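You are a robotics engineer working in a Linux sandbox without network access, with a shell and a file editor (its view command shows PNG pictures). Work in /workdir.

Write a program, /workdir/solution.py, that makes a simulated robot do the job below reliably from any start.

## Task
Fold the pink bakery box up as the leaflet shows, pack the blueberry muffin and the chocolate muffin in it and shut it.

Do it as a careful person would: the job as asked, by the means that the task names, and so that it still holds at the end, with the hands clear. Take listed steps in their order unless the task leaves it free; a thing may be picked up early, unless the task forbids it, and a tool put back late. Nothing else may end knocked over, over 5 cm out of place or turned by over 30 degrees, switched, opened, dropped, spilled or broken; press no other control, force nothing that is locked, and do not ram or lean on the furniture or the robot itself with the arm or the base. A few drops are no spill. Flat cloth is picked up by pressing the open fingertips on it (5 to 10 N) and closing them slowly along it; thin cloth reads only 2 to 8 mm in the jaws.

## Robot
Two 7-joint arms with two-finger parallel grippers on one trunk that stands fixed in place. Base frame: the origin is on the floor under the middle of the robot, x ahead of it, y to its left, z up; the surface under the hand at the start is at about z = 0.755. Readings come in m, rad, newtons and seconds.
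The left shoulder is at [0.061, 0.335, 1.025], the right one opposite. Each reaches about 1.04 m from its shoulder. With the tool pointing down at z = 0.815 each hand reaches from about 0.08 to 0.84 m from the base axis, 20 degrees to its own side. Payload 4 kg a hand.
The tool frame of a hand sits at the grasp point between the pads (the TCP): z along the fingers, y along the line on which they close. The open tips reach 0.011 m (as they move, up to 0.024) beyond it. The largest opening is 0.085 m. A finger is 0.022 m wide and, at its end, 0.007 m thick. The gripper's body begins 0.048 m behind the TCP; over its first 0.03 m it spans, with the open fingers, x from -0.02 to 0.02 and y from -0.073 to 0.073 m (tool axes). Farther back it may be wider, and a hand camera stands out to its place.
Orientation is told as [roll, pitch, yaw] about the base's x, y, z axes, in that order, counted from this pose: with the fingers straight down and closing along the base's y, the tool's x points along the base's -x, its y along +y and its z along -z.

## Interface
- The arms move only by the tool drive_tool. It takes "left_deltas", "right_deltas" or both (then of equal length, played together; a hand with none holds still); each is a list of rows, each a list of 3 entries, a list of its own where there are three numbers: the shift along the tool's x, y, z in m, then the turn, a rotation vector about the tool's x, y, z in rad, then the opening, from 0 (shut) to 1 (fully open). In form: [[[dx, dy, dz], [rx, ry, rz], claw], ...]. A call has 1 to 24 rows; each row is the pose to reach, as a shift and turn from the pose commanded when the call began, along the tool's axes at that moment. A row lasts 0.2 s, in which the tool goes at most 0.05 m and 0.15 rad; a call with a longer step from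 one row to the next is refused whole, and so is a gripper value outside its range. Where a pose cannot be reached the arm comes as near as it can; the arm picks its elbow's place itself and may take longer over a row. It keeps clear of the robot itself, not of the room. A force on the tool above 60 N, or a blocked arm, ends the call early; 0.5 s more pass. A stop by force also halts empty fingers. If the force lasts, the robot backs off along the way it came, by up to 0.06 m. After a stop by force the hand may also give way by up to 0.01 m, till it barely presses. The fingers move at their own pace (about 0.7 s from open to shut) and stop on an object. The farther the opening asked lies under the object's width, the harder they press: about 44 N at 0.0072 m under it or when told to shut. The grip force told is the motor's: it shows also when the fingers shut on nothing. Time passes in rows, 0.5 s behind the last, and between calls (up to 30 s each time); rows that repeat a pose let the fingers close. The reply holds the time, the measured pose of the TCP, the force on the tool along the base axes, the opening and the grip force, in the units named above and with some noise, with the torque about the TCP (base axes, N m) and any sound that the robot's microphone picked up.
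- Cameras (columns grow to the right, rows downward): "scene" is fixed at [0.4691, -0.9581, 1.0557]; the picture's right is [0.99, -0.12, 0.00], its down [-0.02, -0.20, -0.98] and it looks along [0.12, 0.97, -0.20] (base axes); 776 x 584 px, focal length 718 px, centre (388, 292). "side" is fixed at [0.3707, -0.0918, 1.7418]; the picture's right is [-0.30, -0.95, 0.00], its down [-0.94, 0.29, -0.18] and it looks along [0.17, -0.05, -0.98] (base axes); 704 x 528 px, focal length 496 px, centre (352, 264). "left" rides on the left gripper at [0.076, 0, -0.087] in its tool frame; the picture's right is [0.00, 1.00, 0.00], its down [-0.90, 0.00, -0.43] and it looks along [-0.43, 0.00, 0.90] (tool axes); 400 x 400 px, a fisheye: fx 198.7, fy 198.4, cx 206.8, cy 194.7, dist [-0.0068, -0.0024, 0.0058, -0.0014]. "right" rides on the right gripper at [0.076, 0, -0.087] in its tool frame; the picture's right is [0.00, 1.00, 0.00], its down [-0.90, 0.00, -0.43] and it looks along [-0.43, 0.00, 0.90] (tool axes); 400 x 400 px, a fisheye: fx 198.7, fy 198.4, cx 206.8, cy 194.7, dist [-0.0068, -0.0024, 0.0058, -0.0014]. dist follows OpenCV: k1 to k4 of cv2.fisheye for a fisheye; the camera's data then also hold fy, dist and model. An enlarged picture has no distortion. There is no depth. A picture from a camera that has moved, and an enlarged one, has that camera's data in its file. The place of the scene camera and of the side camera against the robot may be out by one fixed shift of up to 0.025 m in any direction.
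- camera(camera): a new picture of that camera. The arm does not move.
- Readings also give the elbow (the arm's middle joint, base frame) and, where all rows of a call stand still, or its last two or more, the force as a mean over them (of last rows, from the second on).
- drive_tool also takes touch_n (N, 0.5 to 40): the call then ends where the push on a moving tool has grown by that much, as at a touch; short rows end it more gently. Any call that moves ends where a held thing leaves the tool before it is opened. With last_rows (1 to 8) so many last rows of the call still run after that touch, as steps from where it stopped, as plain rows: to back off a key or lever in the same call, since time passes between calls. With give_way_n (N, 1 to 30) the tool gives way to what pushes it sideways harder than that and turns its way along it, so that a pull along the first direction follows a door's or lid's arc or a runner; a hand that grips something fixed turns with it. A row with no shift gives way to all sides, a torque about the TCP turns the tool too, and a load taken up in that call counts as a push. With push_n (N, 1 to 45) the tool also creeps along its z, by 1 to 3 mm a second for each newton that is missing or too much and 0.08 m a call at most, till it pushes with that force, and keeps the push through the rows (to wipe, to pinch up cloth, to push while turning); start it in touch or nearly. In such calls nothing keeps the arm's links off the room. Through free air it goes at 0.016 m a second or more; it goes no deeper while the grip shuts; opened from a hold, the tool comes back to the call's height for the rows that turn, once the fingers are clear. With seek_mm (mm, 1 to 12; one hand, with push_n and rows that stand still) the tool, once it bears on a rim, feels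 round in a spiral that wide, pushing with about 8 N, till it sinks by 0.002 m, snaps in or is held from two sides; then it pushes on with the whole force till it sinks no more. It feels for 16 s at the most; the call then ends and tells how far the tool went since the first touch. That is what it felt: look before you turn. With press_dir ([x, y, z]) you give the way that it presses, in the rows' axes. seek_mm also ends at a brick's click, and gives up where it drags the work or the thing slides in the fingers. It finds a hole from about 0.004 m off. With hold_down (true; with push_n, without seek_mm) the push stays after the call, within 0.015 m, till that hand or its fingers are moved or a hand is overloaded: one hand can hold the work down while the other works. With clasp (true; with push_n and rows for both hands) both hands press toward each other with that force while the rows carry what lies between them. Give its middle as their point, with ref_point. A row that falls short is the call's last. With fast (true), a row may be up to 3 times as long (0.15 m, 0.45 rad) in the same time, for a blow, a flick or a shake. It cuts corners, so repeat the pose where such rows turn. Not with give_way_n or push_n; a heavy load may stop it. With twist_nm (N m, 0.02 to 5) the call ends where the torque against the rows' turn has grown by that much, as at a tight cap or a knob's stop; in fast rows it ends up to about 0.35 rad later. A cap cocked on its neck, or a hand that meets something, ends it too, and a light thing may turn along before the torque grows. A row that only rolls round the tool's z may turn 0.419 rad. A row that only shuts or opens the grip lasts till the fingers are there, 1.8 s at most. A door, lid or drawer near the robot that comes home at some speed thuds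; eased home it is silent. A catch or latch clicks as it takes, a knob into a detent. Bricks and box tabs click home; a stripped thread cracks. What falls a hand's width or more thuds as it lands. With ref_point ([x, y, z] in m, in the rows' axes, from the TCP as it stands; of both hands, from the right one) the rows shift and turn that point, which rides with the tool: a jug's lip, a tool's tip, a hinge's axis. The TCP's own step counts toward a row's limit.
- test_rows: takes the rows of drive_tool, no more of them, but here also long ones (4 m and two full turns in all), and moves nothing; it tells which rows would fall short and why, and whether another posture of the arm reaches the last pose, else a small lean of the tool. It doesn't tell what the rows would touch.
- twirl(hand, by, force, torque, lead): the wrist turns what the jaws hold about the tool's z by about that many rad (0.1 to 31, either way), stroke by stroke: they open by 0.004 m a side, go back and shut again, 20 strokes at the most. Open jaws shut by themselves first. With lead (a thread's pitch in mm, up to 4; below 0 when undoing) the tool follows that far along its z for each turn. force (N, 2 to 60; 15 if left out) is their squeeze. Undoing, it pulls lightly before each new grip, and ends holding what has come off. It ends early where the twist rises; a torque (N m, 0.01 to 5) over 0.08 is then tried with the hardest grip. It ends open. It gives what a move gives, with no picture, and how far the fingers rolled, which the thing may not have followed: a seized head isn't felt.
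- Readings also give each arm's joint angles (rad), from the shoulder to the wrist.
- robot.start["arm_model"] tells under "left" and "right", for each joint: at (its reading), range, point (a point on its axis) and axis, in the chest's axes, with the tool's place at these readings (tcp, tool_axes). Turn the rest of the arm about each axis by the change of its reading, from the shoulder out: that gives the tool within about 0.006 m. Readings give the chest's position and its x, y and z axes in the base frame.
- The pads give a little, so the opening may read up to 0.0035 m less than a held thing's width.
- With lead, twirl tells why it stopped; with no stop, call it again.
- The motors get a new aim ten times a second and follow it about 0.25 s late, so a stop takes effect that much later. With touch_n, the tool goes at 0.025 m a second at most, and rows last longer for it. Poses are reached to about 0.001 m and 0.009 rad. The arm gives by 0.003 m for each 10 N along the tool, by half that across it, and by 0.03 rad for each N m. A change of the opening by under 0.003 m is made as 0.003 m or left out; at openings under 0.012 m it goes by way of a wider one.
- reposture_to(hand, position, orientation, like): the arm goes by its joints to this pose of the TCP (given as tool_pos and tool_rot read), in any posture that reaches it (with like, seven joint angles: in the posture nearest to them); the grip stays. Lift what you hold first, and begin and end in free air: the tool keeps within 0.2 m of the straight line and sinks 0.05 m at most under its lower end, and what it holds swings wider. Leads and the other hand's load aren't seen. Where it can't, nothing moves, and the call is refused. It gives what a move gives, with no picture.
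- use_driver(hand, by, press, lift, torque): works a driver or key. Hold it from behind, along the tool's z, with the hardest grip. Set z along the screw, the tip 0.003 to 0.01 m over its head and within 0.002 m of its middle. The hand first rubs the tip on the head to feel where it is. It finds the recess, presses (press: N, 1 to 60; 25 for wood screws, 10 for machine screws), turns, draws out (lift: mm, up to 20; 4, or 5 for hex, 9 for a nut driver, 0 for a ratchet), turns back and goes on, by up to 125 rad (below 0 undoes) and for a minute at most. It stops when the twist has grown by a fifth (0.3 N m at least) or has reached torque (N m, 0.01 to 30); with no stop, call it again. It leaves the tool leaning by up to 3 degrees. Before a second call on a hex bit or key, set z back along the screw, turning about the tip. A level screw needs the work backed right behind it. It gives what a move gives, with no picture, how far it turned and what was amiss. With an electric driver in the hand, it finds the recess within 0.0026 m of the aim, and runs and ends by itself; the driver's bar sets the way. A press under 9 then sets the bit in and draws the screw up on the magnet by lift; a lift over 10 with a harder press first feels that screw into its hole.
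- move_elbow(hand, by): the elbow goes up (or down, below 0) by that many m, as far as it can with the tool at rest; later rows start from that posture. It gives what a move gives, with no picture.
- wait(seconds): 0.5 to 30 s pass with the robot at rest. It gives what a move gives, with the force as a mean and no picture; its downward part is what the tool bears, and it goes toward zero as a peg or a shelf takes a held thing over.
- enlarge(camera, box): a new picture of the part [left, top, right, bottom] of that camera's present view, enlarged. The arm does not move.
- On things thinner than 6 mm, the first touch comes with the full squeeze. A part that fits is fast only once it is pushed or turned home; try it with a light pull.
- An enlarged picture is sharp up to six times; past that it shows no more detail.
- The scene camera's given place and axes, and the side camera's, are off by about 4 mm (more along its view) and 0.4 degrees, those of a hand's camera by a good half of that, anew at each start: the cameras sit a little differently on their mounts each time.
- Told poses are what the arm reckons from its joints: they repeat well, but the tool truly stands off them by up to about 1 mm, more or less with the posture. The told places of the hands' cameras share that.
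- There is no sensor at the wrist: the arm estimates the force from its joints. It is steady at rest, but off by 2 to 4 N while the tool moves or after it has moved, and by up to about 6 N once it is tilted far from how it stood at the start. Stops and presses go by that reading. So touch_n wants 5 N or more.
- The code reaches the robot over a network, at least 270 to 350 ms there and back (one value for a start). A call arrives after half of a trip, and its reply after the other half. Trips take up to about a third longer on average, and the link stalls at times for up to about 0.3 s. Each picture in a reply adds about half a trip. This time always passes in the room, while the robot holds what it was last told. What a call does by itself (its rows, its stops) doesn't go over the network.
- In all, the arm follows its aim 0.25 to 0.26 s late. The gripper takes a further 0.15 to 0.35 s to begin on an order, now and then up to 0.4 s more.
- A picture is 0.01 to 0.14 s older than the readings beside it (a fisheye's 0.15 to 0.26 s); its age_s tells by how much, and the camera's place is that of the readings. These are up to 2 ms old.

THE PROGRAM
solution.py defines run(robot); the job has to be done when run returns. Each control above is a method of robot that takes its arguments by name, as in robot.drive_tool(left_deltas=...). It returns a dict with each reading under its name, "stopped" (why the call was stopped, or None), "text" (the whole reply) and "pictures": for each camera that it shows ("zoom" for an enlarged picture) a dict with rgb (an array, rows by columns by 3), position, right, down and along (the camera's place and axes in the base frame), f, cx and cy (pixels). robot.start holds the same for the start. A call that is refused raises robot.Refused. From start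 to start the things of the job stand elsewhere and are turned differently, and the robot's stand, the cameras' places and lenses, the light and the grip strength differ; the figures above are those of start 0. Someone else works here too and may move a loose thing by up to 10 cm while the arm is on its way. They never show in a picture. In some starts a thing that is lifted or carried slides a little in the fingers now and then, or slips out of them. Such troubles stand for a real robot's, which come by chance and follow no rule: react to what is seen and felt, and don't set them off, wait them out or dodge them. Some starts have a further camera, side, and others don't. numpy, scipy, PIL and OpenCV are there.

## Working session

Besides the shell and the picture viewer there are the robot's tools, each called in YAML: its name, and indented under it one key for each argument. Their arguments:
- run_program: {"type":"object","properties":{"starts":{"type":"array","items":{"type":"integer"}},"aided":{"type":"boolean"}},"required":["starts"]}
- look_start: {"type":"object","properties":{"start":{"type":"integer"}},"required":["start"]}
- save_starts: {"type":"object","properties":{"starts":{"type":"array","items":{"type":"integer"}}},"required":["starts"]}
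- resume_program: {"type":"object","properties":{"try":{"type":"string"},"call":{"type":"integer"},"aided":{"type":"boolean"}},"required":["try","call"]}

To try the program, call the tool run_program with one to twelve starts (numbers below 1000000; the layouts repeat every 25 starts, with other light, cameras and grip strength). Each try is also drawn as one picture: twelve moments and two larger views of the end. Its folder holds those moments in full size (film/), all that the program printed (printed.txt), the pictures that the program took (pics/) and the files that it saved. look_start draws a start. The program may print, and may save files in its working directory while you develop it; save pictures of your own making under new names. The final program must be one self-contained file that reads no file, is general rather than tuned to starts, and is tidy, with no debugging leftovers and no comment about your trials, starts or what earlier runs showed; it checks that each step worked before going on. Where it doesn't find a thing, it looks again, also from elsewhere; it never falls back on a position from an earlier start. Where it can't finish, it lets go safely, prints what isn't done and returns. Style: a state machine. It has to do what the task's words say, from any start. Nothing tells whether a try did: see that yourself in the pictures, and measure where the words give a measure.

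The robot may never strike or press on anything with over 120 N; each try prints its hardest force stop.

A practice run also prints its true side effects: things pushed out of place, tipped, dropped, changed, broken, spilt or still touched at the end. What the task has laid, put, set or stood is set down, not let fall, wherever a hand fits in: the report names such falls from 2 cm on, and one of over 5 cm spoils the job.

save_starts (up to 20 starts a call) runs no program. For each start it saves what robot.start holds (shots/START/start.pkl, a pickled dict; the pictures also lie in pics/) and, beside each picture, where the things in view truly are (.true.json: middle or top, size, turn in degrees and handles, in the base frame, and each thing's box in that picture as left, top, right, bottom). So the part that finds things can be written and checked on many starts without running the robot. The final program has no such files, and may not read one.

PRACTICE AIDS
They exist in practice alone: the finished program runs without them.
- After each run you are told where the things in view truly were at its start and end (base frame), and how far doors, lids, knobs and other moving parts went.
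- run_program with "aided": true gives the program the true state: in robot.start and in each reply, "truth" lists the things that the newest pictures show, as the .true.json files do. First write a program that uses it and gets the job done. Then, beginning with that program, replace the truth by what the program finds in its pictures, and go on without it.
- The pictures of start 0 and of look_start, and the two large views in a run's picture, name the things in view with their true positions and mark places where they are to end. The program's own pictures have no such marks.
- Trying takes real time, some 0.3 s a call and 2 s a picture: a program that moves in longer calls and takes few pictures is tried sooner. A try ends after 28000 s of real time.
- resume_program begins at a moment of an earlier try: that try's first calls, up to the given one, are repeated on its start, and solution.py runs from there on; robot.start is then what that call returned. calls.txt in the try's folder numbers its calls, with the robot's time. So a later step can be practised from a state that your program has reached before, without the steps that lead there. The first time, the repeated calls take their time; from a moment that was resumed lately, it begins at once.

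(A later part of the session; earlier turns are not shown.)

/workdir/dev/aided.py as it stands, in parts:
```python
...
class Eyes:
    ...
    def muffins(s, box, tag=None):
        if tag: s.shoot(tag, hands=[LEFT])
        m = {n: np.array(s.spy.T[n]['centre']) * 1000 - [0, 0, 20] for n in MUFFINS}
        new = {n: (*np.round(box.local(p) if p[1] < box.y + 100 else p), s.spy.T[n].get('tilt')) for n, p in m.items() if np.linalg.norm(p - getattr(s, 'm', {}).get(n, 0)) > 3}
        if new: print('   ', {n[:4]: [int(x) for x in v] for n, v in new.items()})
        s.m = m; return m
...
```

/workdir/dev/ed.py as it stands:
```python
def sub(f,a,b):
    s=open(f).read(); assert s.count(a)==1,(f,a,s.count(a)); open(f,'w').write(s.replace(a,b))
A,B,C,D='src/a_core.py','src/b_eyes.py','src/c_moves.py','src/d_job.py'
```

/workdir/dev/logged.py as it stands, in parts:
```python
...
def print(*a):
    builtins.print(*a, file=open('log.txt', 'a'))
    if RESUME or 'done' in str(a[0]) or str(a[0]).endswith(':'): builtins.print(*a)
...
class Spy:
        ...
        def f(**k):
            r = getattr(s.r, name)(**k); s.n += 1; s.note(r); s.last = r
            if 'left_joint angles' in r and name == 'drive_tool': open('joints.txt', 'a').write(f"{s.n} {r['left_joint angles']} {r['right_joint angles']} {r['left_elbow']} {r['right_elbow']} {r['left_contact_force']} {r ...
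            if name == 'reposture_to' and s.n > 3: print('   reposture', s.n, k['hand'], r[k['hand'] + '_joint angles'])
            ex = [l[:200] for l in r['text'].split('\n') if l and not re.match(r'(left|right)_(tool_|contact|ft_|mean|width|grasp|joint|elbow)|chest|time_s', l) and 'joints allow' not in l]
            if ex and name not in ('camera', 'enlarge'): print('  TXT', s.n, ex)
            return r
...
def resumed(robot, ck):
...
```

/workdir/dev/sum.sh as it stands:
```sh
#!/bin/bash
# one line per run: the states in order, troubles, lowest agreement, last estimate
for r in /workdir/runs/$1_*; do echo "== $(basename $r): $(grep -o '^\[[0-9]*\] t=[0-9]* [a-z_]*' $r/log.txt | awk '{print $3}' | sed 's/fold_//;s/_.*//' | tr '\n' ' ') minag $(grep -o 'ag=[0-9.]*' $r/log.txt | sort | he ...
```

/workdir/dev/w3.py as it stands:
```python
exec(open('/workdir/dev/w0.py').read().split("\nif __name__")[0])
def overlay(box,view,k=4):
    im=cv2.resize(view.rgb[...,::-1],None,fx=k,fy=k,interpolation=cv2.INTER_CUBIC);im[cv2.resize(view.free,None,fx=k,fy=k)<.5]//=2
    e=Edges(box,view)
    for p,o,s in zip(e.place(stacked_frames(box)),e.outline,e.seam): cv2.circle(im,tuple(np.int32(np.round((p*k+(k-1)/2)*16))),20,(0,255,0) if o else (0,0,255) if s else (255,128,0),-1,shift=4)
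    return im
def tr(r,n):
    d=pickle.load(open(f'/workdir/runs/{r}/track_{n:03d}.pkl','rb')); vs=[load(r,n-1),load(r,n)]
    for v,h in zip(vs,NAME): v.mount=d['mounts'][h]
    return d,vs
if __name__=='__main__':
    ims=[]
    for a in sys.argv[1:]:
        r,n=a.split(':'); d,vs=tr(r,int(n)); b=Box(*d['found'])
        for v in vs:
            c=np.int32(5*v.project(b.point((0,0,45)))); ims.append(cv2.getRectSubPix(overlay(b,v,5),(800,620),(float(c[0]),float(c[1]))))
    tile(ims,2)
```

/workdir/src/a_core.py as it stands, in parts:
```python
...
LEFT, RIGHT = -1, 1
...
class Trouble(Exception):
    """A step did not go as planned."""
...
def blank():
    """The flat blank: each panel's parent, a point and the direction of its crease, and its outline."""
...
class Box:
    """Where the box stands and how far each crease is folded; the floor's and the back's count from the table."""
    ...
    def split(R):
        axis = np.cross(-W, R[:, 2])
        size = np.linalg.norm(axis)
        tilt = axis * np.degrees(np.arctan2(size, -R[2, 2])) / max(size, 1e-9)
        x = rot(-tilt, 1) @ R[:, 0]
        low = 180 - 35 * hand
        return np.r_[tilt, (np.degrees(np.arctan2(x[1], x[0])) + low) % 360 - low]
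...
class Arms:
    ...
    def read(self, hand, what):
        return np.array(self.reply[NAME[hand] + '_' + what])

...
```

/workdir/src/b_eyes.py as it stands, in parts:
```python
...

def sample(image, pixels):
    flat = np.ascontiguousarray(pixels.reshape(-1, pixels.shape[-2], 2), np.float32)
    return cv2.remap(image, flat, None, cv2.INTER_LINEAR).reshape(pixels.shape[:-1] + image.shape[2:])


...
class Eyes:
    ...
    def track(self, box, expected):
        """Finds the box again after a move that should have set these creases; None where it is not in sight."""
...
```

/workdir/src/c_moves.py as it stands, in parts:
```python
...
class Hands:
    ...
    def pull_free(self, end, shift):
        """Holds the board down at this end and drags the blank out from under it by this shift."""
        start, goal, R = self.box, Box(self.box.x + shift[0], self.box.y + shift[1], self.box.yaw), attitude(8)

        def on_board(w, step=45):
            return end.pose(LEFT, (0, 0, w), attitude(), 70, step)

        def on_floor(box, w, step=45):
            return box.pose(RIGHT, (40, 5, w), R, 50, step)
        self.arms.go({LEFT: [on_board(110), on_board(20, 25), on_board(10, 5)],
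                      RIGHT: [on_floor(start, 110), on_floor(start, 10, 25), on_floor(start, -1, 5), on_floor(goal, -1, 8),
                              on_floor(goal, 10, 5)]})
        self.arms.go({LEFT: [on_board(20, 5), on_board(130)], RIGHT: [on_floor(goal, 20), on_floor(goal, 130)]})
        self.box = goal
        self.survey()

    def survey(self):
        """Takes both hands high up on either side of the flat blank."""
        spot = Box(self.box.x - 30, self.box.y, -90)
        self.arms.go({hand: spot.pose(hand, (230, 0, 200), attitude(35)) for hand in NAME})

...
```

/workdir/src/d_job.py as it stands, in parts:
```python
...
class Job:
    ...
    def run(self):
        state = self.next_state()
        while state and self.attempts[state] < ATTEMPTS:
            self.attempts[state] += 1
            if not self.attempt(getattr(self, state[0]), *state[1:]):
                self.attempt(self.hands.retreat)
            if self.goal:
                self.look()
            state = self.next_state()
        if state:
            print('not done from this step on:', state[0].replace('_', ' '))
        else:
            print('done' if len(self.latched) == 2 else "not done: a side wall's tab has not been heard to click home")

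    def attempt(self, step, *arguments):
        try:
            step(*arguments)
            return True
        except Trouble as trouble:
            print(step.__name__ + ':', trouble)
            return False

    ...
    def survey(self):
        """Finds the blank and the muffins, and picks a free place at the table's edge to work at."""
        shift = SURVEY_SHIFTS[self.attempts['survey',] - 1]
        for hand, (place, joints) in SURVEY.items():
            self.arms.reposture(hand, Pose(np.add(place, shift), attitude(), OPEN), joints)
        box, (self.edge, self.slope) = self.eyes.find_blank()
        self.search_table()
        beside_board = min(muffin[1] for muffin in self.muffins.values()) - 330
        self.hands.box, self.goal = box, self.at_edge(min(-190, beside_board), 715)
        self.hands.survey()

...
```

run_program:
  starts: [73,57,54,82,77]

```text
start 73: the program ran to its end; ended at 541 s after 196 calls; force stops 0; side effects: none; picture: runs/063_start73/film.png
truly, at the start (base frame, m): pink bakery box middle [0.493, -0.063, 0.756], turned -52.0 degrees; blueberry muffin middle [0.498, 0.259, 0.787], turned 73.0 degrees; pink bakery box inside top [0.496, -0.06, 0.757], turned -52.0 degrees; chocolate muffin middle [0.594, 0.23, 0.787], turned 113.0 degrees; pink bakery box right front ear middle [0.493, -0.18, 0.756], turned to -0.0 degrees (shut 90.0, open 0.0); pink bakery box right outer wall middle [0.559, -0.147, 0.756], turned to -0.0 degrees (shut 90.0, open 0.0); pink bakery box right wall top middle [0.58, -0.173, 0.756], turned to -0.0 degrees (shut 90.0, open 0.0); pink bakery box right inner wall middle [0.6, -0.199, 0.756], turned to -0.0 degrees (shut 90.0, open 0.0); pink bakery box front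 wall middle [0.435, -0.108, 0.756], turned to 0.0 degrees (shut 90.0, open 0.0); pink bakery box right back ear middle [0.607, -0.09, 0.756], turned to 0.0 degrees (shut 90.0, open 0.0); pink bakery box back wall middle [0.552, -0.016, 0.756], turned to -0.0 degrees (shut 90.0, open 0.0); muffin board middle [0.546, 0.244, 0.761], turned -107.0 degrees; pink bakery box left front ear middle [0.379, -0.035, 0.756], turned to -0.0 degrees (shut 90.0, open 0.0); pink bakery box right lid wing middle [0.665, -0.042, 0.756], turned to 0.0 degrees (shut 90.0, open 0.0); pink bakery box left outer wall middle [0.427, 0.022, 0.756], turned to -0.0 degrees (shut 90.0, open 0.0); pink bakery box lid middle [0.61, 0.029, 0.756], turned to -0.0 degrees (shut 90.0, open 0.0)
truly, at the end (base frame, m): pink bakery box middle [0.464, -0.189, 0.756], turned -86.0 degrees; blueberry muffin middle [0.477, -0.158, 0.777], turned -3.0 degrees; chocolate muffin middle [0.481, -0.216, 0.777], turned 39.0 degrees; pink bakery box left wall top middle [0.459, -0.115, 0.818], turned to 87.5 degrees (shut 90.0, open 0.0); pink bakery box right wall top middle [0.469, -0.263, 0.818], turned to 88.5 degrees (shut 90.0, open 0.0); pink bakery box left outer wall middle [0.459, -0.113, 0.787], turned to 89.6 degrees (shut 90.0, open 0.0); pink bakery box right front ear middle [0.444, -0.264, 0.785], turned to 89.3 degrees (shut 90.0, open 0.0); pink bakery box right outer wall middle [0.469, -0.265, 0.787], turned to 89.6 degrees (shut 90.0, open 0.0); pink bakery box left front ear middle [0.434, -0.117, 0.785], turned to 89.3 degrees (shut 90.0, open 0.0); pink bakery box left inner wall middle [0.46, -0.118, 0.788], turned to 91.8 degrees (shut 90.0, open 0.0); pink bakery box left lid wing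 middle [0.461, -0.124, 0.793], turned to 95.2 degrees (shut 90.0, open 0.0); pink bakery box right inner wall middle [0.469, -0.26, 0.788], turned to 90.9 degrees (shut 90.0, open 0.0); pink bakery box right lid wing middle [0.47, -0.254, 0.793], turned to 94.6 degrees (shut 90.0, open 0.0); pink bakery box left back ear middle [0.484, -0.114, 0.785], turned to 89.4 degrees (shut 90.0, open 0.0); pink bakery box right back ear middle [0.493, -0.261, 0.785], turned to 89.4 degrees (shut 90.0, open 0.0); pink bakery box lid middle [0.464, -0.189, 0.816], turned to 91.5 degrees (shut 90.0, open 0.0)
truly, parts that move: pink bakery box right front ear turns from 90 (shut) to 0 (open) degrees: -0 at the start, -29.3 to 156.4 on the way, 89.3 at the end; pink bakery box right outer wall turns from 90 (shut) to 0 (open) degrees: -0 at the start, -0 to 90.4 on the way, 89.6 at the end; pink bakery box right wall top turns from 90 (shut) to 0 (open) degrees: -0 at the start, -0 to 88.5 on the way, 88.5 at the end; pink bakery box right inner wall turns from 90 (shut) to 0 (open) degrees: -0 at the start, -0 to 107 on the way, 90.9 at the end; pink bakery box front wall turns from 90 (shut) to 0 (open) degrees: 0 at the start, 0 to 150.8 on the way, 89.3 at the end; pink bakery box right back ear turns from 90 (shut) to 0 (open) degrees: 0 at the start, -20.6 to 151.9 on the way, 89.4 at the end; pink bakery box back wall turns from 90 (shut) to 0 (open) degrees: -0 at the start, -0 to 146.8 on the way, 91.2 at the end; pink bakery box left front ear turns from 90 (shut) to 0 (open) degrees: -0 at the start, -29.3 to 153.2 on the way, 89.3 at the end
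done

start 57: the program ran to its end; ended at 536 s after 195 calls; force stops 0; side effects: none; picture: runs/063_start57/film.png
truly, at the start (base frame, m): pink bakery box middle [0.645, -0.171, 0.756], turned -67.0 degrees; blueberry muffin middle [0.643, 0.113, 0.787], turned 103.0 degrees; pink bakery box inside top [0.649, -0.169, 0.757], turned -67.0 degrees; chocolate muffin middle [0.74, 0.135, 0.787], turned 143.0 degrees; pink bakery box front wall middle [0.577, -0.199, 0.756], turned to 0.0 degrees (shut 90.0, open 0.0); pink bakery box left front ear middle [0.543, -0.114, 0.756], turned to -0.0 degrees (shut 90.0, open 0.0); pink bakery box right front ear middle [0.614, -0.284, 0.756], turned to -0.0 degrees (shut 90.0, open 0.0); pink bakery box left outer wall middle [0.604, -0.072, 0.756], turned to -0.0 degrees (shut 90.0, open 0.0); pink bakery box left wall top middle [0.591, -0.041, 0.756], turned to -0.0 degrees (shut 90.0, open 0.0); pink bakery box left inner wall middle [0.578, -0.011, 0.756], turned to -0.0 degrees (shut 90.0, open 0.0); pink bakery box right outer wall middle [0.686, -0.27, 0.756], turned to -0.0 degrees (shut 90.0, open 0.0)
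truly, at the end (base frame, m): pink bakery box middle [0.559, -0.171, 0.756], turned -87.0 degrees; blueberry muffin middle [0.575, -0.198, 0.777], turned 38.0 degrees; pink bakery box inside top [0.563, -0.17, 0.757], turned -87.0 degrees; chocolate muffin middle [0.571, -0.14, 0.777], turned 72.0 degrees; pink bakery box left wall top middle [0.555, -0.097, 0.818], turned to 88.4 degrees (shut 90.0, open 0.0); pink bakery box right wall top middle [0.562, -0.244, 0.818], turned to 88.2 degrees (shut 90.0, open 0.0); pink bakery box left outer wall middle [0.554, -0.095, 0.787], turned to 89.6 degrees (shut 90.0, open 0.0); pink bakery box left front ear middle [0.529, -0.099, 0.785], turned to 89.3 degrees (shut 90.0, open 0.0); pink bakery box left inner wall middle [0.555, -0.1, 0.788], turned to 90.9 degrees (shut 90.0, open 0.0); pink bakery box left lid wing middle [0.556, -0.106, 0.793], turned to 95.9 degrees (shut 90.0, open 0.0); pink bakery box right outer wall middle [0.563, -0.247, 0.787], turned to 89.6 degrees (shut 90.0, open 0.0); pink bakery box right front ear middle [0.537, -0.246, 0.785], turned to 89.3 degrees (shut 90.0, open 0.0); pink bakery box right inner wall middle [0.562, -0.241, 0.788], turned to 91.1 degrees (shut 90.0, open 0.0); pink bakery box left back ear middle [0.579, -0.096, 0.785], turned to 89.4 degrees (shut 90.0, open 0.0); pink bakery box right lid wing middle [0.563, -0.234, 0.794], turned to 99.3 degrees (shut 90.0, open 0.0); pink bakery box right back ear middle [0.587, -0.243, 0.785], turned to 89.4 degrees (shut 90.0, open 0.0)
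truly, parts that move: pink bakery box front wall turns from 90 (shut) to 0 (open) degrees: 0 at the start, 0 to 147.1 on the way, 89.2 at the end; pink bakery box left front ear turns from 90 (shut) to 0 (open) degrees: -0 at the start, -21.6 to 156.6 on the way, 89.3 at the end; pink bakery box right front ear turns from 90 (shut) to 0 (open) degrees: -0 at the start, -21.6 to 157 on the way, 89.3 at the end; pink bakery box left outer wall turns from 90 (shut) to 0 (open) degrees: -0 at the start, -0 to 90.4 on the way, 89.6 at the end; pink bakery box left wall top turns from 90 (shut) to 0 (open) degrees: -0 at the start, -0 to 88.8 on the way, 88.4 at the end; pink bakery box left inner wall turns from 90 (shut) to 0 (open) degrees: -0 at the start, -0 to 100 on the way, 90.9 at the end; pink bakery box right outer wall turns from 90 (shut) to 0 (open) degrees: -0 at the start, -0 to 90.4 on the way, 89.6 at the end; pink bakery box left back ear turns from 90 (shut) to 0 (open) degrees: 0 at the start, -14.8 to 151.2 on the way, 89.4 at the end
done

start 54: the program ran to its end; ended at 547 s after 192 calls; force stops 0; side effects: none; picture: runs/063_start54/film.png
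truly, at the start (base frame, m): pink bakery box middle [0.472, -0.221, 0.756], turned -149.0 degrees; blueberry muffin middle [0.47, 0.112, 0.787], turned 81.0 degrees; pink bakery box inside top [0.474, -0.224, 0.757], turned -149.0 degrees; chocolate muffin middle [0.569, 0.097, 0.787], turned 121.0 degrees; pink bakery box back wall middle [0.51, -0.285, 0.756], turned to -0.0 degrees (shut 90.0, open 0.0); pink bakery box right back ear middle [0.429, -0.33, 0.756], turned to 0.0 degrees (shut 90.0, open 0.0); pink bakery box right outer wall middle [0.379, -0.275, 0.756], turned to -0.0 degrees (shut 90.0, open 0.0); pink bakery box lid middle [0.547, -0.348, 0.756], turned to -0.0 degrees (shut 90.0, open 0.0); pink bakery box front wall middle [0.434, -0.157, 0.756], turned to 0.0 degrees (shut 90.0, open 0.0); pink bakery box left back ear middle [0.588, -0.237, 0.756], turned to 0.0 degrees (shut 90.0, open 0.0); pink bakery box right wall top middle [0.351, -0.292, 0.756], turned to -0.0 degrees (shut 90.0, open 0.0); pink bakery box right lid wing middle [0.469, -0.394, 0.756], turned to 0.0 degrees (shut 90.0, open 0.0); pink bakery box right front ear middle [0.355, -0.205, 0.756], turned to -0.0 degrees (shut 90.0, open 0.0); pink bakery box left outer wall middle [0.564, -0.167, 0.756], turned to -0.0 degrees (shut 90.0, open 0.0); pink bakery box left lid wing middle [0.624, -0.302, 0.756], turned to 0.0 degrees (shut 90.0, open 0.0); pink bakery box right inner wall middle [0.323, -0.309, 0.756], turned to -0.0 degrees (shut 90.0, open 0.0)
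truly, at the end (base frame, m): pink bakery box middle [0.415, -0.233, 0.756], turned -86.0 degrees; blueberry muffin middle [0.432, -0.264, 0.777], turned 23.0 degrees; pink bakery box inside top [0.419, -0.233, 0.757], turned -86.0 degrees; chocolate muffin middle [0.428, -0.206, 0.777], turned 60.0 degrees; pink bakery box left wall top middle [0.41, -0.159, 0.818], turned to 88.1 degrees (shut 90.0, open 0.0); pink bakery box right wall top middle [0.42, -0.307, 0.818], turned to 88.9 degrees (shut 90.0, open 0.0); pink bakery box left outer wall middle [0.41, -0.157, 0.787], turned to 89.6 degrees (shut 90.0, open 0.0); pink bakery box left front ear middle [0.385, -0.161, 0.785], turned to 89.3 degrees (shut 90.0, open 0.0); pink bakery box left inner wall middle [0.41, -0.162, 0.788], turned to 91.2 degrees (shut 90.0, open 0.0); pink bakery box left lid wing middle [0.412, -0.169, 0.793], turned to 97.1 degrees (shut 90.0, open 0.0); pink bakery box right front ear middle [0.394, -0.308, 0.785], turned to 89.3 degrees (shut 90.0, open 0.0); pink bakery box right outer wall middle [0.42, -0.309, 0.787], turned to 89.6 degrees (shut 90.0, open 0.0); pink bakery box left back ear middle [0.434, -0.158, 0.785], turned to 89.4 degrees (shut 90.0, open 0.0); pink bakery box right inner wall middle [0.419, -0.304, 0.788], turned to 90.5 degrees (shut 90.0, open 0.0); pink bakery box right lid wing middle [0.42, -0.297, 0.793], turned to 97.6 degrees (shut 90.0, open 0.0); pink bakery box right back ear middle [0.444, -0.305, 0.785], turned to 89.4 degrees (shut 90.0, open 0.0)
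truly, parts that move: pink bakery box back wall turns from 90 (shut) to 0 (open) degrees: -0 at the start, -0 to 145.9 on the way, 91.1 at the end; pink bakery box right back ear turns from 90 (shut) to 0 (open) degrees: 0 at the start, -17.9 to 154.1 on the way, 89.4 at the end; pink bakery box right outer wall turns from 90 (shut) to 0 (open) degrees: -0 at the start, -0 to 90.4 on the way, 89.6 at the end; pink bakery box lid turns from 90 (shut) to 0 (open) degrees: -0 at the start, -1.1 to 91.5 on the way, 91.5 at the end; pink bakery box front wall turns from 90 (shut) to 0 (open) degrees: 0 at the start, 0 to 151.7 on the way, 89.2 at the end; pink bakery box left back ear turns from 90 (shut) to 0 (open) degrees: 0 at the start, -17.9 to 153.4 on the way, 89.4 at the end; pink bakery box right wall top turns from 90 (shut) to 0 (open) degrees: -0 at the start, -0 to 88.9 on the way, 88.9 at the end; pink bakery box right lid wing turns from 90 (shut) to 0 (open) degrees: 0 at the start, -0.2 to 165.9 on the way, 97.6 at the end
done

start 82: the program ran to its end; ended at 551 s after 202 calls; force stops 0; side effects: none; picture: runs/063_start82/film.png
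truly, at the start (base frame, m): pink bakery box middle [0.645, -0.171, 0.756], turned -67.0 degrees; blueberry muffin middle [0.643, 0.113, 0.787], turned 103.0 degrees; pink bakery box inside top [0.649, -0.169, 0.757], turned -67.0 degrees; chocolate muffin middle [0.74, 0.135, 0.787], turned 143.0 degrees; muffin board middle [0.692, 0.124, 0.761], turned -77.0 degrees; pink bakery box left inner wall middle [0.578, -0.011, 0.756], turned to -0.0 degrees (shut 90.0, open 0.0); pink bakery box left wall top middle [0.591, -0.041, 0.756], turned to -0.0 degrees (shut 90.0, open 0.0); pink bakery box front wall middle [0.577, -0.199, 0.756], turned to 0.0 degrees (shut 90.0, open 0.0); pink bakery box right front ear middle [0.614, -0.284, 0.756], turned to -0.0 degrees (shut 90.0, open 0.0); pink bakery box left outer wall middle [0.604, -0.072, 0.756], turned to -0.0 degrees (shut 90.0, open 0.0); pink bakery box left front ear middle [0.543, -0.114, 0.756], turned to -0.0 degrees (shut 90.0, open 0.0); pink bakery box left back ear middle [0.677, -0.058, 0.756], turned to 0.0 degrees (shut 90.0, open 0.0); pink bakery box right outer wall middle [0.686, -0.27, 0.756], turned to -0.0 degrees (shut 90.0, open 0.0); pink bakery box right wall top middle [0.699, -0.3, 0.756], turned to -0.0 degrees (shut 90.0, open 0.0); pink bakery box left lid wing middle [0.747, -0.031, 0.756], turned to 0.0 degrees (shut 90.0, open 0.0); pink bakery box right inner wall middle [0.712, -0.33, 0.756], turned to -0.0 degrees (shut 90.0, open 0.0)
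truly, at the end (base frame, m): pink bakery box middle [0.557, -0.168, 0.756], turned -89.0 degrees; blueberry muffin middle [0.572, -0.196, 0.777], turned 34.0 degrees; pink bakery box inside top [0.561, -0.168, 0.757], turned -89.0 degrees; chocolate muffin middle [0.572, -0.138, 0.777], turned 70.0 degrees; pink bakery box left wall top middle [0.556, -0.094, 0.818], turned to 87.3 degrees (shut 90.0, open 0.0); pink bakery box right wall top middle [0.558, -0.242, 0.818], turned to 87.9 degrees (shut 90.0, open 0.0); pink bakery box left outer wall middle [0.556, -0.092, 0.787], turned to 89.6 degrees (shut 90.0, open 0.0); pink bakery box left front ear middle [0.531, -0.095, 0.785], turned to 89.3 degrees (shut 90.0, open 0.0); pink bakery box left inner wall middle [0.556, -0.097, 0.788], turned to 92.0 degrees (shut 90.0, open 0.0); pink bakery box left lid wing middle [0.557, -0.103, 0.793], turned to 96.1 degrees (shut 90.0, open 0.0); pink bakery box right outer wall middle [0.558, -0.244, 0.787], turned to 89.6 degrees (shut 90.0, open 0.0); pink bakery box right front ear middle [0.533, -0.242, 0.785], turned to 89.3 degrees (shut 90.0, open 0.0); pink bakery box right inner wall middle [0.558, -0.239, 0.788], turned to 91.4 degrees (shut 90.0, open 0.0); pink bakery box left back ear middle [0.58, -0.094, 0.785], turned to 89.4 degrees (shut 90.0, open 0.0); pink bakery box right lid wing middle [0.559, -0.232, 0.793], turned to 97.5 degrees (shut 90.0, open 0.0); pink bakery box right back ear middle [0.583, -0.241, 0.785], turned to 89.4 degrees (shut 90.0, open 0.0)
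truly, parts that move: pink bakery box left inner wall turns from 90 (shut) to 0 (open) degrees: -0 at the start, -0 to 106.2 on the way, 92 at the end; pink bakery box left wall top turns from 90 (shut) to 0 (open) degrees: -0 at the start, -0 to 88.8 on the way, 87.3 at the end; pink bakery box front wall turns from 90 (shut) to 0 (open) degrees: 0 at the start, 0 to 147.5 on the way, 89.2 at the end; pink bakery box right front ear turns from 90 (shut) to 0 (open) degrees: -0 at the start, -22.5 to 156.1 on the way, 89.3 at the end; pink bakery box left outer wall turns from 90 (shut) to 0 (open) degrees: -0 at the start, -0 to 90.4 on the way, 89.6 at the end; pink bakery box left front ear turns from 90 (shut) to 0 (open) degrees: -0 at the start, -22.5 to 154.9 on the way, 89.3 at the end; pink bakery box left back ear turns from 90 (shut) to 0 (open) degrees: 0 at the start, -16.8 to 151.6 on the way, 89.4 at the end; pink bakery box right outer wall turns from 90 (shut) to 0 (open) degrees: -0 at the start, -0 to 90.4 on the way, 89.6 at the end
done

start 77: the program ran to its end; ended at 553 s after 204 calls; force stops 0; side effects: none; picture: runs/063_start77/film.png
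truly, at the start (base frame, m): pink bakery box middle [0.542, -0.097, 0.756], turned -108.0 degrees; blueberry muffin middle [0.65, 0.065, 0.789], turned 179.0 degrees; pink bakery box inside top [0.546, -0.099, 0.757], turned -108.0 degrees; chocolate muffin middle [0.651, 0.165, 0.788], turned -141.0 degrees; pink bakery box right front ear middle [0.444, -0.163, 0.756], turned to -0.0 degrees (shut 90.0, open 0.0); pink bakery box front wall middle [0.472, -0.075, 0.756], turned to -0.0 degrees (shut 90.0, open 0.0); pink bakery box right outer wall middle [0.509, -0.199, 0.756], turned to -0.0 degrees (shut 90.0, open 0.0); pink bakery box right wall top middle [0.498, -0.231, 0.756], turned to 0.0 degrees (shut 90.0, open 0.0); pink bakery box right inner wall middle [0.488, -0.262, 0.756], turned to 0.0 degrees (shut 90.0, open 0.0); pink bakery box left front ear middle [0.502, 0.013, 0.756], turned to -0.0 degrees (shut 90.0, open 0.0); pink bakery box right back ear middle [0.582, -0.208, 0.756], turned to -0.0 degrees (shut 90.0, open 0.0); pink bakery box left inner wall middle [0.596, 0.067, 0.756], turned to -0.1 degrees (shut 90.0, open 0.0); pink bakery box back wall middle [0.613, -0.121, 0.756], turned to 0.1 degrees (shut 90.0, open 0.0); pink bakery box left wall top middle [0.585, 0.036, 0.756], turned to -0.1 degrees (shut 90.0, open 0.0); muffin board middle [0.65, 0.115, 0.762], turned -1.0 degrees; pink bakery box left outer wall middle [0.575, 0.004, 0.756], turned to 0.0 degrees (shut 90.0, open 0.0)
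truly, at the end (base frame, m): pink bakery box middle [0.465, -0.254, 0.756], turned -89.0 degrees; blueberry muffin middle [0.481, -0.282, 0.777], turned 114.0 degrees; chocolate muffin middle [0.479, -0.225, 0.777], turned 145.0 degrees; pink bakery box left wall top middle [0.464, -0.18, 0.818], turned to 87.2 degrees (shut 90.0, open 0.0); pink bakery box right wall top middle [0.466, -0.328, 0.818], turned to 88.4 degrees (shut 90.0, open 0.0); pink bakery box left outer wall middle [0.464, -0.178, 0.787], turned to 89.6 degrees (shut 90.0, open 0.0); pink bakery box left front ear middle [0.439, -0.181, 0.785], turned to 89.4 degrees (shut 90.0, open 0.0); pink bakery box left inner wall middle [0.464, -0.183, 0.788], turned to 92.1 degrees (shut 90.0, open 0.0); pink bakery box left lid wing middle [0.465, -0.189, 0.793], turned to 96.2 degrees (shut 90.0, open 0.0); pink bakery box right outer wall middle [0.466, -0.33, 0.787], turned to 89.6 degrees (shut 90.0, open 0.0); pink bakery box right front ear middle [0.441, -0.328, 0.785], turned to 89.3 degrees (shut 90.0, open 0.0); pink bakery box right inner wall middle [0.466, -0.325, 0.788], turned to 91.0 degrees (shut 90.0, open 0.0); pink bakery box left back ear middle [0.488, -0.18, 0.785], turned to 89.4 degrees (shut 90.0, open 0.0); pink bakery box right lid wing middle [0.467, -0.318, 0.793], turned to 98.5 degrees (shut 90.0, open 0.0); pink bakery box right back ear middle [0.491, -0.327, 0.785], turned to 89.4 degrees (shut 90.0, open 0.0); pink bakery box lid middle [0.465, -0.254, 0.816], turned to 91.5 degrees (shut 90.0, open 0.0)
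truly, parts that move: pink bakery box right front ear turns from 90 (shut) to 0 (open) degrees: -0 at the start, -27.7 to 155.4 on the way, 89.3 at the end; pink bakery box front wall turns from 90 (shut) to 0 (open) degrees: -0 at the start, -0 to 150.4 on the way, 89.2 at the end; pink bakery box right outer wall turns from 90 (shut) to 0 (open) degrees: -0 at the start, -0 to 90.4 on the way, 89.6 at the end; pink bakery box right wall top turns from 90 (shut) to 0 (open) degrees: 0 at the start, 0 to 88.4 on the way, 88.4 at the end; pink bakery box right inner wall turns from 90 (shut) to 0 (open) degrees: 0 at the start, 0 to 106.3 on the way, 91 at the end; pink bakery box left front ear turns from 90 (shut) to 0 (open) degrees: -0 at the start, -27.7 to 154.6 on the way, 89.4 at the end; pink bakery box right back ear turns from 90 (shut) to 0 (open) degrees: -0 at the start, -20.1 to 151.9 on the way, 89.4 at the end; pink bakery box left inner wall turns from 90 (shut) to 0 (open) degrees: -0.1 at the start, -0.1 to 107.3 on the way, 92.1 at the end
done
```

```bash
cd /workdir; cp -r src src_bak_063; dev/sum.sh 063 | cut -c1-170; grep -h -E 'TXT' runs/063_*/log.txt | grep -v -E 'click|left the tool' | cut -c1-200; grep -h -E ' (fold_front|fold_far_flaps|fold_near_wing|pull_free) ' runs/063_*/log.txt | cut -c1-130
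```

```text
== 063_start54: survey place lift back front ears ears lean side side pack seek pack seek far near shut  minag ag=0.84
[192] t=545 shut [ 414.6 -233.2  -85.7] [-2.5 -0.6] ag=0.99 fro=90 bac=88 lid=91 tuc=87 (3s)
== 063_start57: survey place lift back front ears ears lean side side pack seek pack seek far near shut  minag ag=0.95
[195] t=535 shut [ 557.8 -171.4  -86.9] [-1.5  0.3] ag=0.95 fro=90 bac=90 lid=90 tuc=83 (3s)
== 063_start73: survey place place lift back front ears ears lean side side pack seek pack seek far near shut  minag ag=0.95
[196] t=540 shut [ 464.9 -188.5  -86.2] [-2.5 -0.1] ag=0.97 fro=90 bac=90 lid=89 tuc=89 (3s)
== 063_start77: survey pull pull place lift back front ears ears lean side side pack seek pack seek far near shut  minag ag=0.88
[204] t=552 shut [ 464.2 -254.1  -88.9] [-2.1  0.9] ag=1.00 fro=90 bac=88 lid=86 tuc=85 (3s)
== 063_start82: survey place place lift back front ears ears lean side side pack seek pack seek far near shut  minag ag=0.83
[202] t=550 shut [ 553.1 -167.5  -89. ] [-2.8 -2.9] ag=0.83 fro=90 bac=86 lid=94 tuc=76 (3s)
[45] t=137 fold_front [ 417.5 -231.9  -91. ] [-0.3  1.6] ag=0.98 fro=89 lfe=-16 rfe=-17 (3s)
[171] t=478 fold_far_flaps [ 414.8 -234.1  -89.4] [1.2 5.5] ag=0.99 bac=90 lid=1 tuc=67 lw=96 (3s)
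[181] t=513 fold_near_wing [ 415.2 -235.7  -89.1] [1.6 0.4] ag=1.00 tuc=68 rw=98 (2s)
[47] t=140 fold_front [ 570.3 -209.2  -91.8] [-1.9  5.7] ag=0.95 fro=87 lfe=-10 rfe=-8 (3s)
[174] t=472 fold_far_flaps [ 558.  -172.   -88.9] [1.8 1.6] ag=0.98 bac=89 lid=6 tuc=66 lw=95 (3s)
[184] t=505 fold_near_wing [ 557.5 -172.9  -88.4] [ 0.9 -0.5] ag=0.95 bac=88 lid=9 tuc=65 rw=99 (2s)
[49] t=149 fold_front [ 466.5 -187.   -88.6] [-1.4  3.1] ag=0.95 fro=89 lfe=-14 rfe=-16 (2s)
[175] t=477 fold_far_flaps [ 465.5 -190.7  -90.1] [0.7 5.7] ag=1.00 bac=91 lid=-2 tuc=67 lw=94 (4s)
[185] t=510 fold_near_wing [ 465.  -191.   -89.6] [ 0.3 -0.4] ag=0.99 bac=89 tuc=65 rw=95 (2s)
[19] t=34 pull_free [ 522.2 -143.8 -109. ] [-63.8  12.9] ag=0.93  (0s)
[25] t=46 pull_free [ 503.9 -180.7 -108.5] [-18.6   2.4] ag=0.99  (0s)
[57] t=156 fold_front [ 468.  -260.7  -89.1] [-0.8  2.5] ag=0.94 fro=88 lfe=-14 rfe=-14 (3s)
[183] t=489 fold_far_flaps [ 463.3 -254.9  -89.7] [0.6 2.3] ag=0.93 bac=89 lid=5 tuc=69 lw=95 (3s)
[193] t=522 fold_near_wing [ 463.3 -256.3  -89.3] [1.3 0. ] ag=0.97 lid=7 tuc=71 rw=97 (2s)
[52] t=140 fold_front [ 563.7 -210.   -90.8] [-1.5  5.8] ag=0.96 fro=87 lfe=-9 rfe=-10 (2s)
[180] t=482 fold_far_flaps [ 556.3 -169.2  -90. ] [-1.8  1.2] ag=1.00 bac=90 lid=4 tuc=68 lw=93 (3s)
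[190] t=516 fold_near_wing [ 556.  -170.3  -90. ] [ 1.1 -0.2] ag=0.97 bac=88 lid=6 tuc=71 rw=96 (2s)
```

View /workdir/runs/063_start57/film.png

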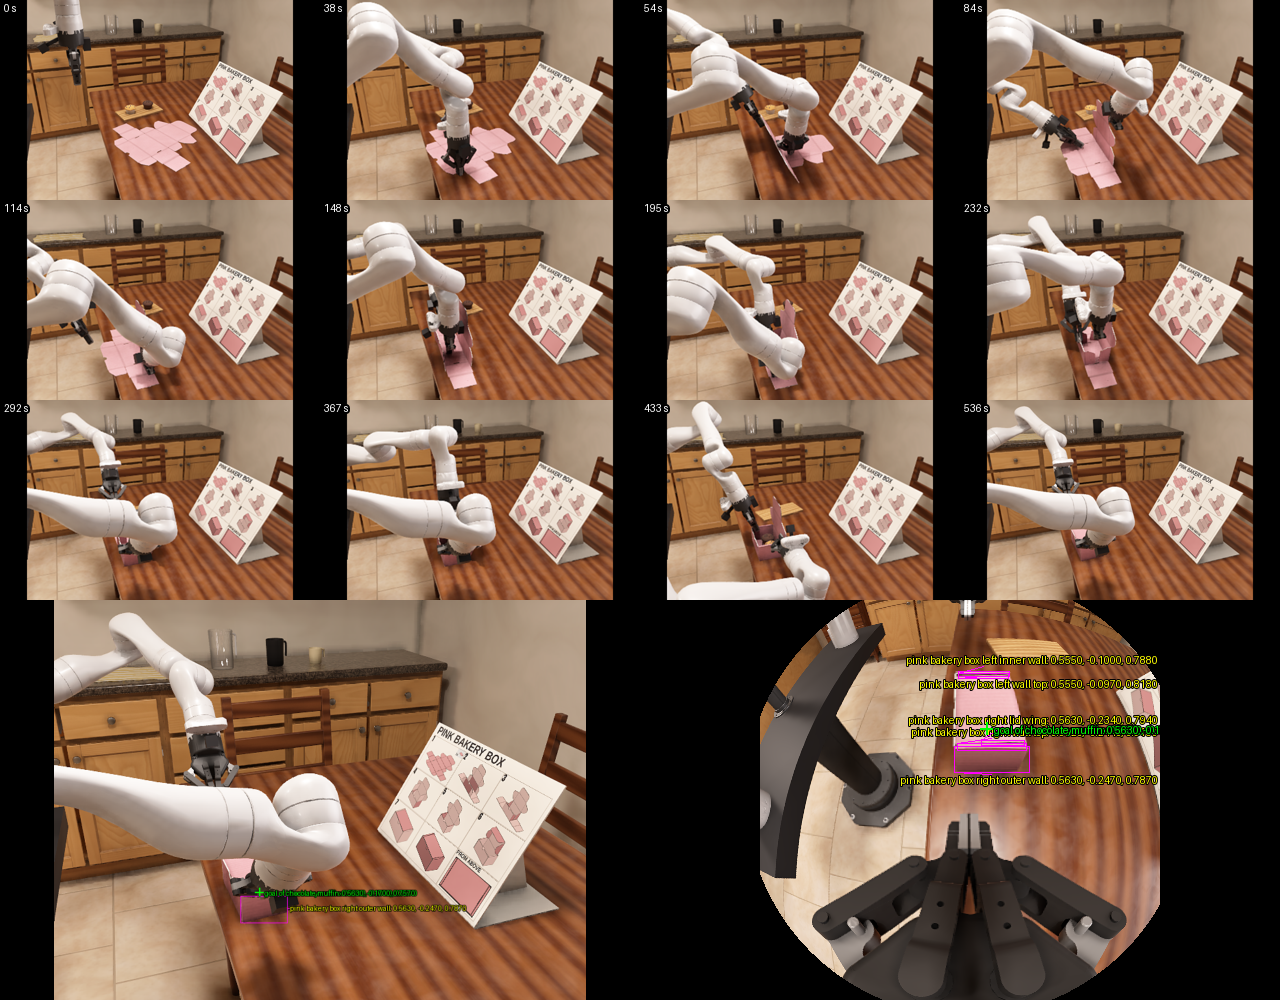

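```bash
cd /workdir; ls pics | head -60 | tr '\n' ' '; find runs -name '*zoom*.png' | head
```

```text
blank.png leaf.png m.png m2.png m_scene0.png m_scene1.png m_scene2.png m_side0.png m_side1.png m_side2.png r.png top.png runs/011_start15/pics/040_zoom.png
runs/011_start15/pics/027_zoom.png
runs/011_start15/pics/053_zoom.png
runs/011_start15/pics/046_zoom.png
runs/011_start15/pics/024_zoom.png
runs/011_start15/pics/034_zoom.png
runs/035_start22/pics/303_zoom.png
runs/035_start22/pics/296_zoom.png
runs/040_start7/pics/163_zoom.png
runs/040_start7/pics/131_zoom.png
```

View /workdir/pics/leaf.png

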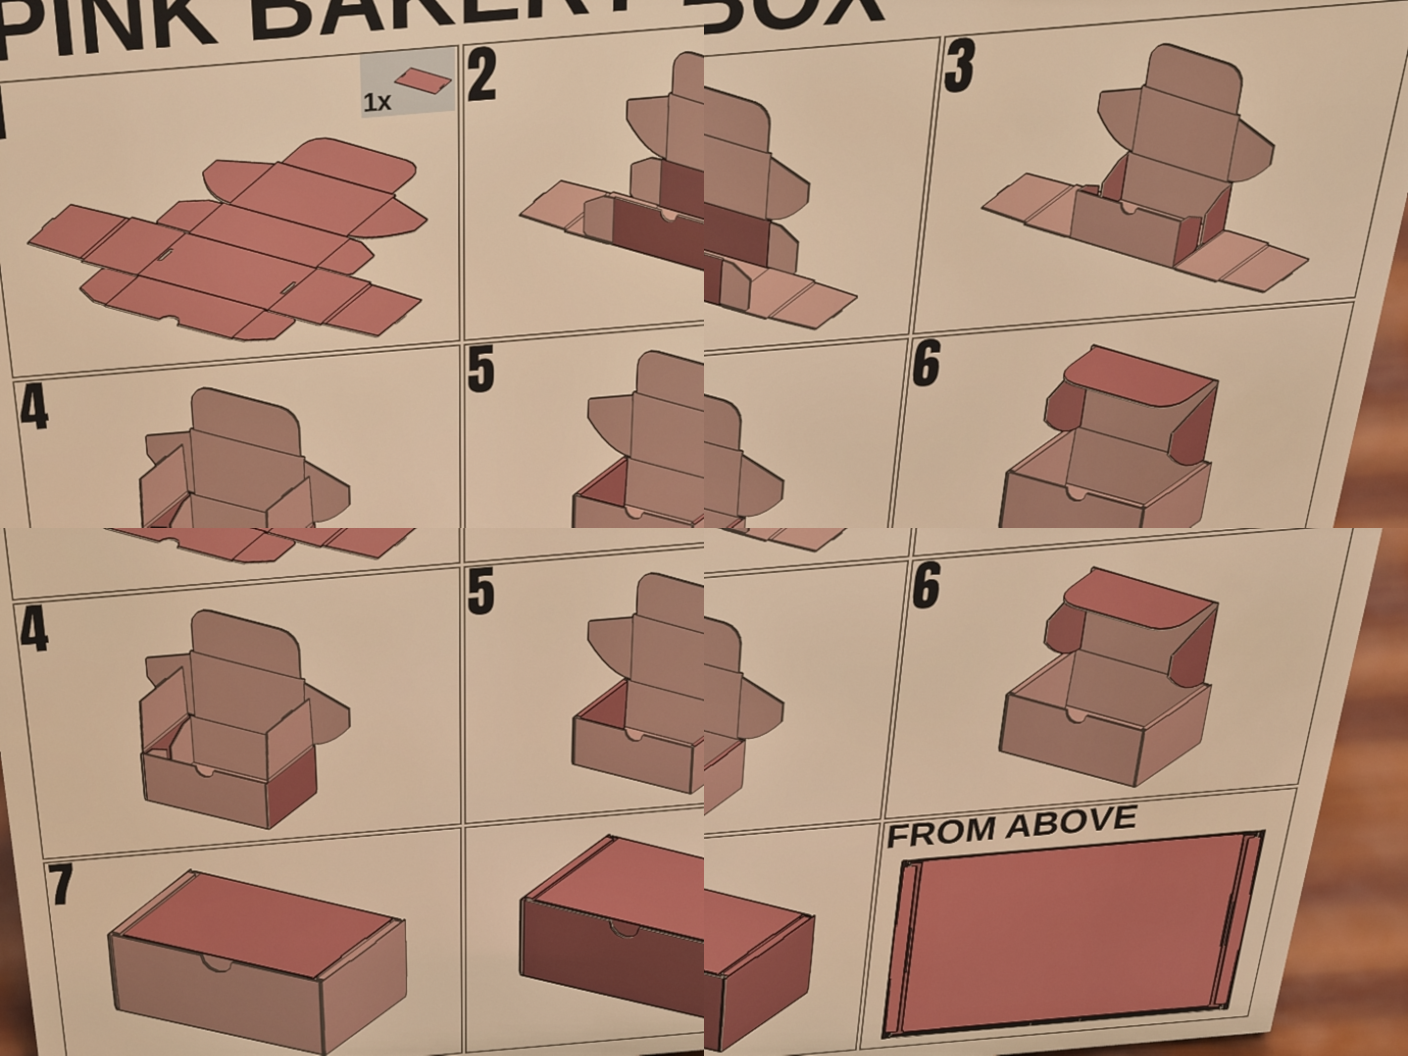

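```bash
cd /workdir; python3 - <<'E'
exec(open('dev/ed.py').read())
sub(D,"""        if state:
            print('not done from""","""        if self.goal:
            self.attempt(self.hands.stand_back)
        if state:
            print('not done from""")
s=open(D).read().replace('self.hands.survey()','self.hands.stand_back()'); open(D,'w').write(s)
sub(C,"        self.survey()\n","        self.stand_back()\n")
sub(C,'''    def survey(self):
        """Takes both hands high up on either side of the flat blank."""''','''    def stand_back(self):
        """Takes both hands high up on either side of the box."""''')
E
cat > dev/w9.py <<'E'
exec(open('/workdir/dev/w3.py').read().split("\nif __name__")[0])
import traceback
d,vs=tr('063_start54',171); b=Box(*d['found'])
class Fake(Eyes):
    def view(s,hand): return vs[hand>0]
for dx,dy,dyaw in ((60,70,15),(-70,-60,-20),(0,100,0),(100,0,0),(500,0,0),(0,900,0),(0,-400,0)):
    try:
        t=time.process_time(); e=Fake(None); f=e.track(Box(b.x+dx,b.y+dy,b.yaw+dyaw,b.folds),{}); print(dx,dy,dyaw,f and np.array([f.x-b.x,f.y-b.y,f.yaw-b.yaw]),round(time.process_time()-t))
    except Exception: print(dx,dy,traceback.format_exc()[-300:])
E
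python3 dev/w9.py; grep -E 'fold_side|pack|seek' runs/063_start54/log.txt | cut -c1-60
```

```text
60 70 15 [-0. -0. -0.] 5
-70 -60 -20 [-0. -0.  0.] 5
0 100 0 [-0. -0. -0.] 5
100 0 0 [-0. -0.  0.] 5
500 0 ttle
  File "<string>", line 235, in fit
  File "<string>", line 188, in refine
  File "<string>", line 157, in measure
  File "<string>", line 10, in sample
cv2.error: OpenCV(4.12.0) /io/opencv/modules/imgproc/src/imgwarp.cpp:1703: error: (-215:Assertion failed) !_map1.empty() in function 'remap'


0 900 ttle
  File "<string>", line 235, in fit
  File "<string>", line 188, in refine
  File "<string>", line 157, in measure
  File "<string>", line 10, in sample
cv2.error: OpenCV(4.12.0) /io/opencv/modules/imgproc/src/imgwarp.cpp:1703: error: (-215:Assertion failed) !_map1.empty() in function 'remap'


0 -400 ttle
  File "<string>", line 235, in fit
  File "<string>", line 188, in refine
  File "<string>", line 157, in measure
  File "<string>", line 10, in sample
cv2.error: OpenCV(4.12.0) /io/opencv/modules/imgproc/src/imgwarp.cpp:1703: error: (-215:Assertion failed) !_map1.empty() in function 'remap'


[92] t=296 fold_side 1 [ 416.4 -232.7  -90.7] [ 0.5 -0.3] ag
[110] t=346 fold_side -1 [ 417.6 -232.1  -90.7] [-0.6  1.1] 
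[125] t=377 pack blueberry muffin [ 419.  -232.7  -90.6] [0.
[131] t=385 seek [ 418.7 -232.3  -90.7] [-0.4 -0.3] ag=0.98 
[146] t=415 pack chocolate muffin [ 419.8 -232.7  -91.2] [0.
[152] t=422 seek [ 419.8 -232.6  -91.2] [-0.1  0. ] ag=0.98 
```

```bash
cd /workdir; python3 - <<'E'
exec(open('dev/ed.py').read())
sub(B,"""def sample(image, pixels):
""","""def sample(image, pixels):
    if not pixels.size:
        return np.zeros(pixels.shape[:-1] + image.shape[2:], image.dtype)
""")
E
python3 dev/w9.py 2>&1 | tail -12
cat > dev/x8.py <<'E'
def run(robot):
    j, report = resumed(robot, ('063_start54', 110)); H = j.hands
    j.lost = True
    j.muffins['blueberry muffin'] = j.muffins['blueberry muffin'] + (60, 70, 0)
    j.muffins['chocolate muffin'] = j.muffins['chocolate muffin'] + (60, 190, 0)
    old, n = H.pack, [0]
    def pack(muffin, place):
        n[0] += 1
        if n[0] == 1: return old(muffin + (-85, 0, 0), place)
        if n[0] == 2:
            go = H.go
            def once(ways, check=None, **k):
                H.go = go; go({LEFT: ways[LEFT][:2]}, check); raise Trouble('injected stop while carrying')
            H.go = once
        return old(muffin, place)
    H.pack = pack
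    j.run(); report('end')
E
./mk.sh src/a_core.py src/b_eyes.py src/c_moves.py src/d_job.py dev/logged.py dev/x8.py
```

```text
60 70 15 [-0. -0. -0.] 5
-70 -60 -20 [-0. -0.  0.] 5
0 100 0 [-0. -0. -0.] 5
100 0 0 [-0. -0.  0.] 5
500 0 0 None 5
0 900 0 None 5
0 -400 0 None 5
```

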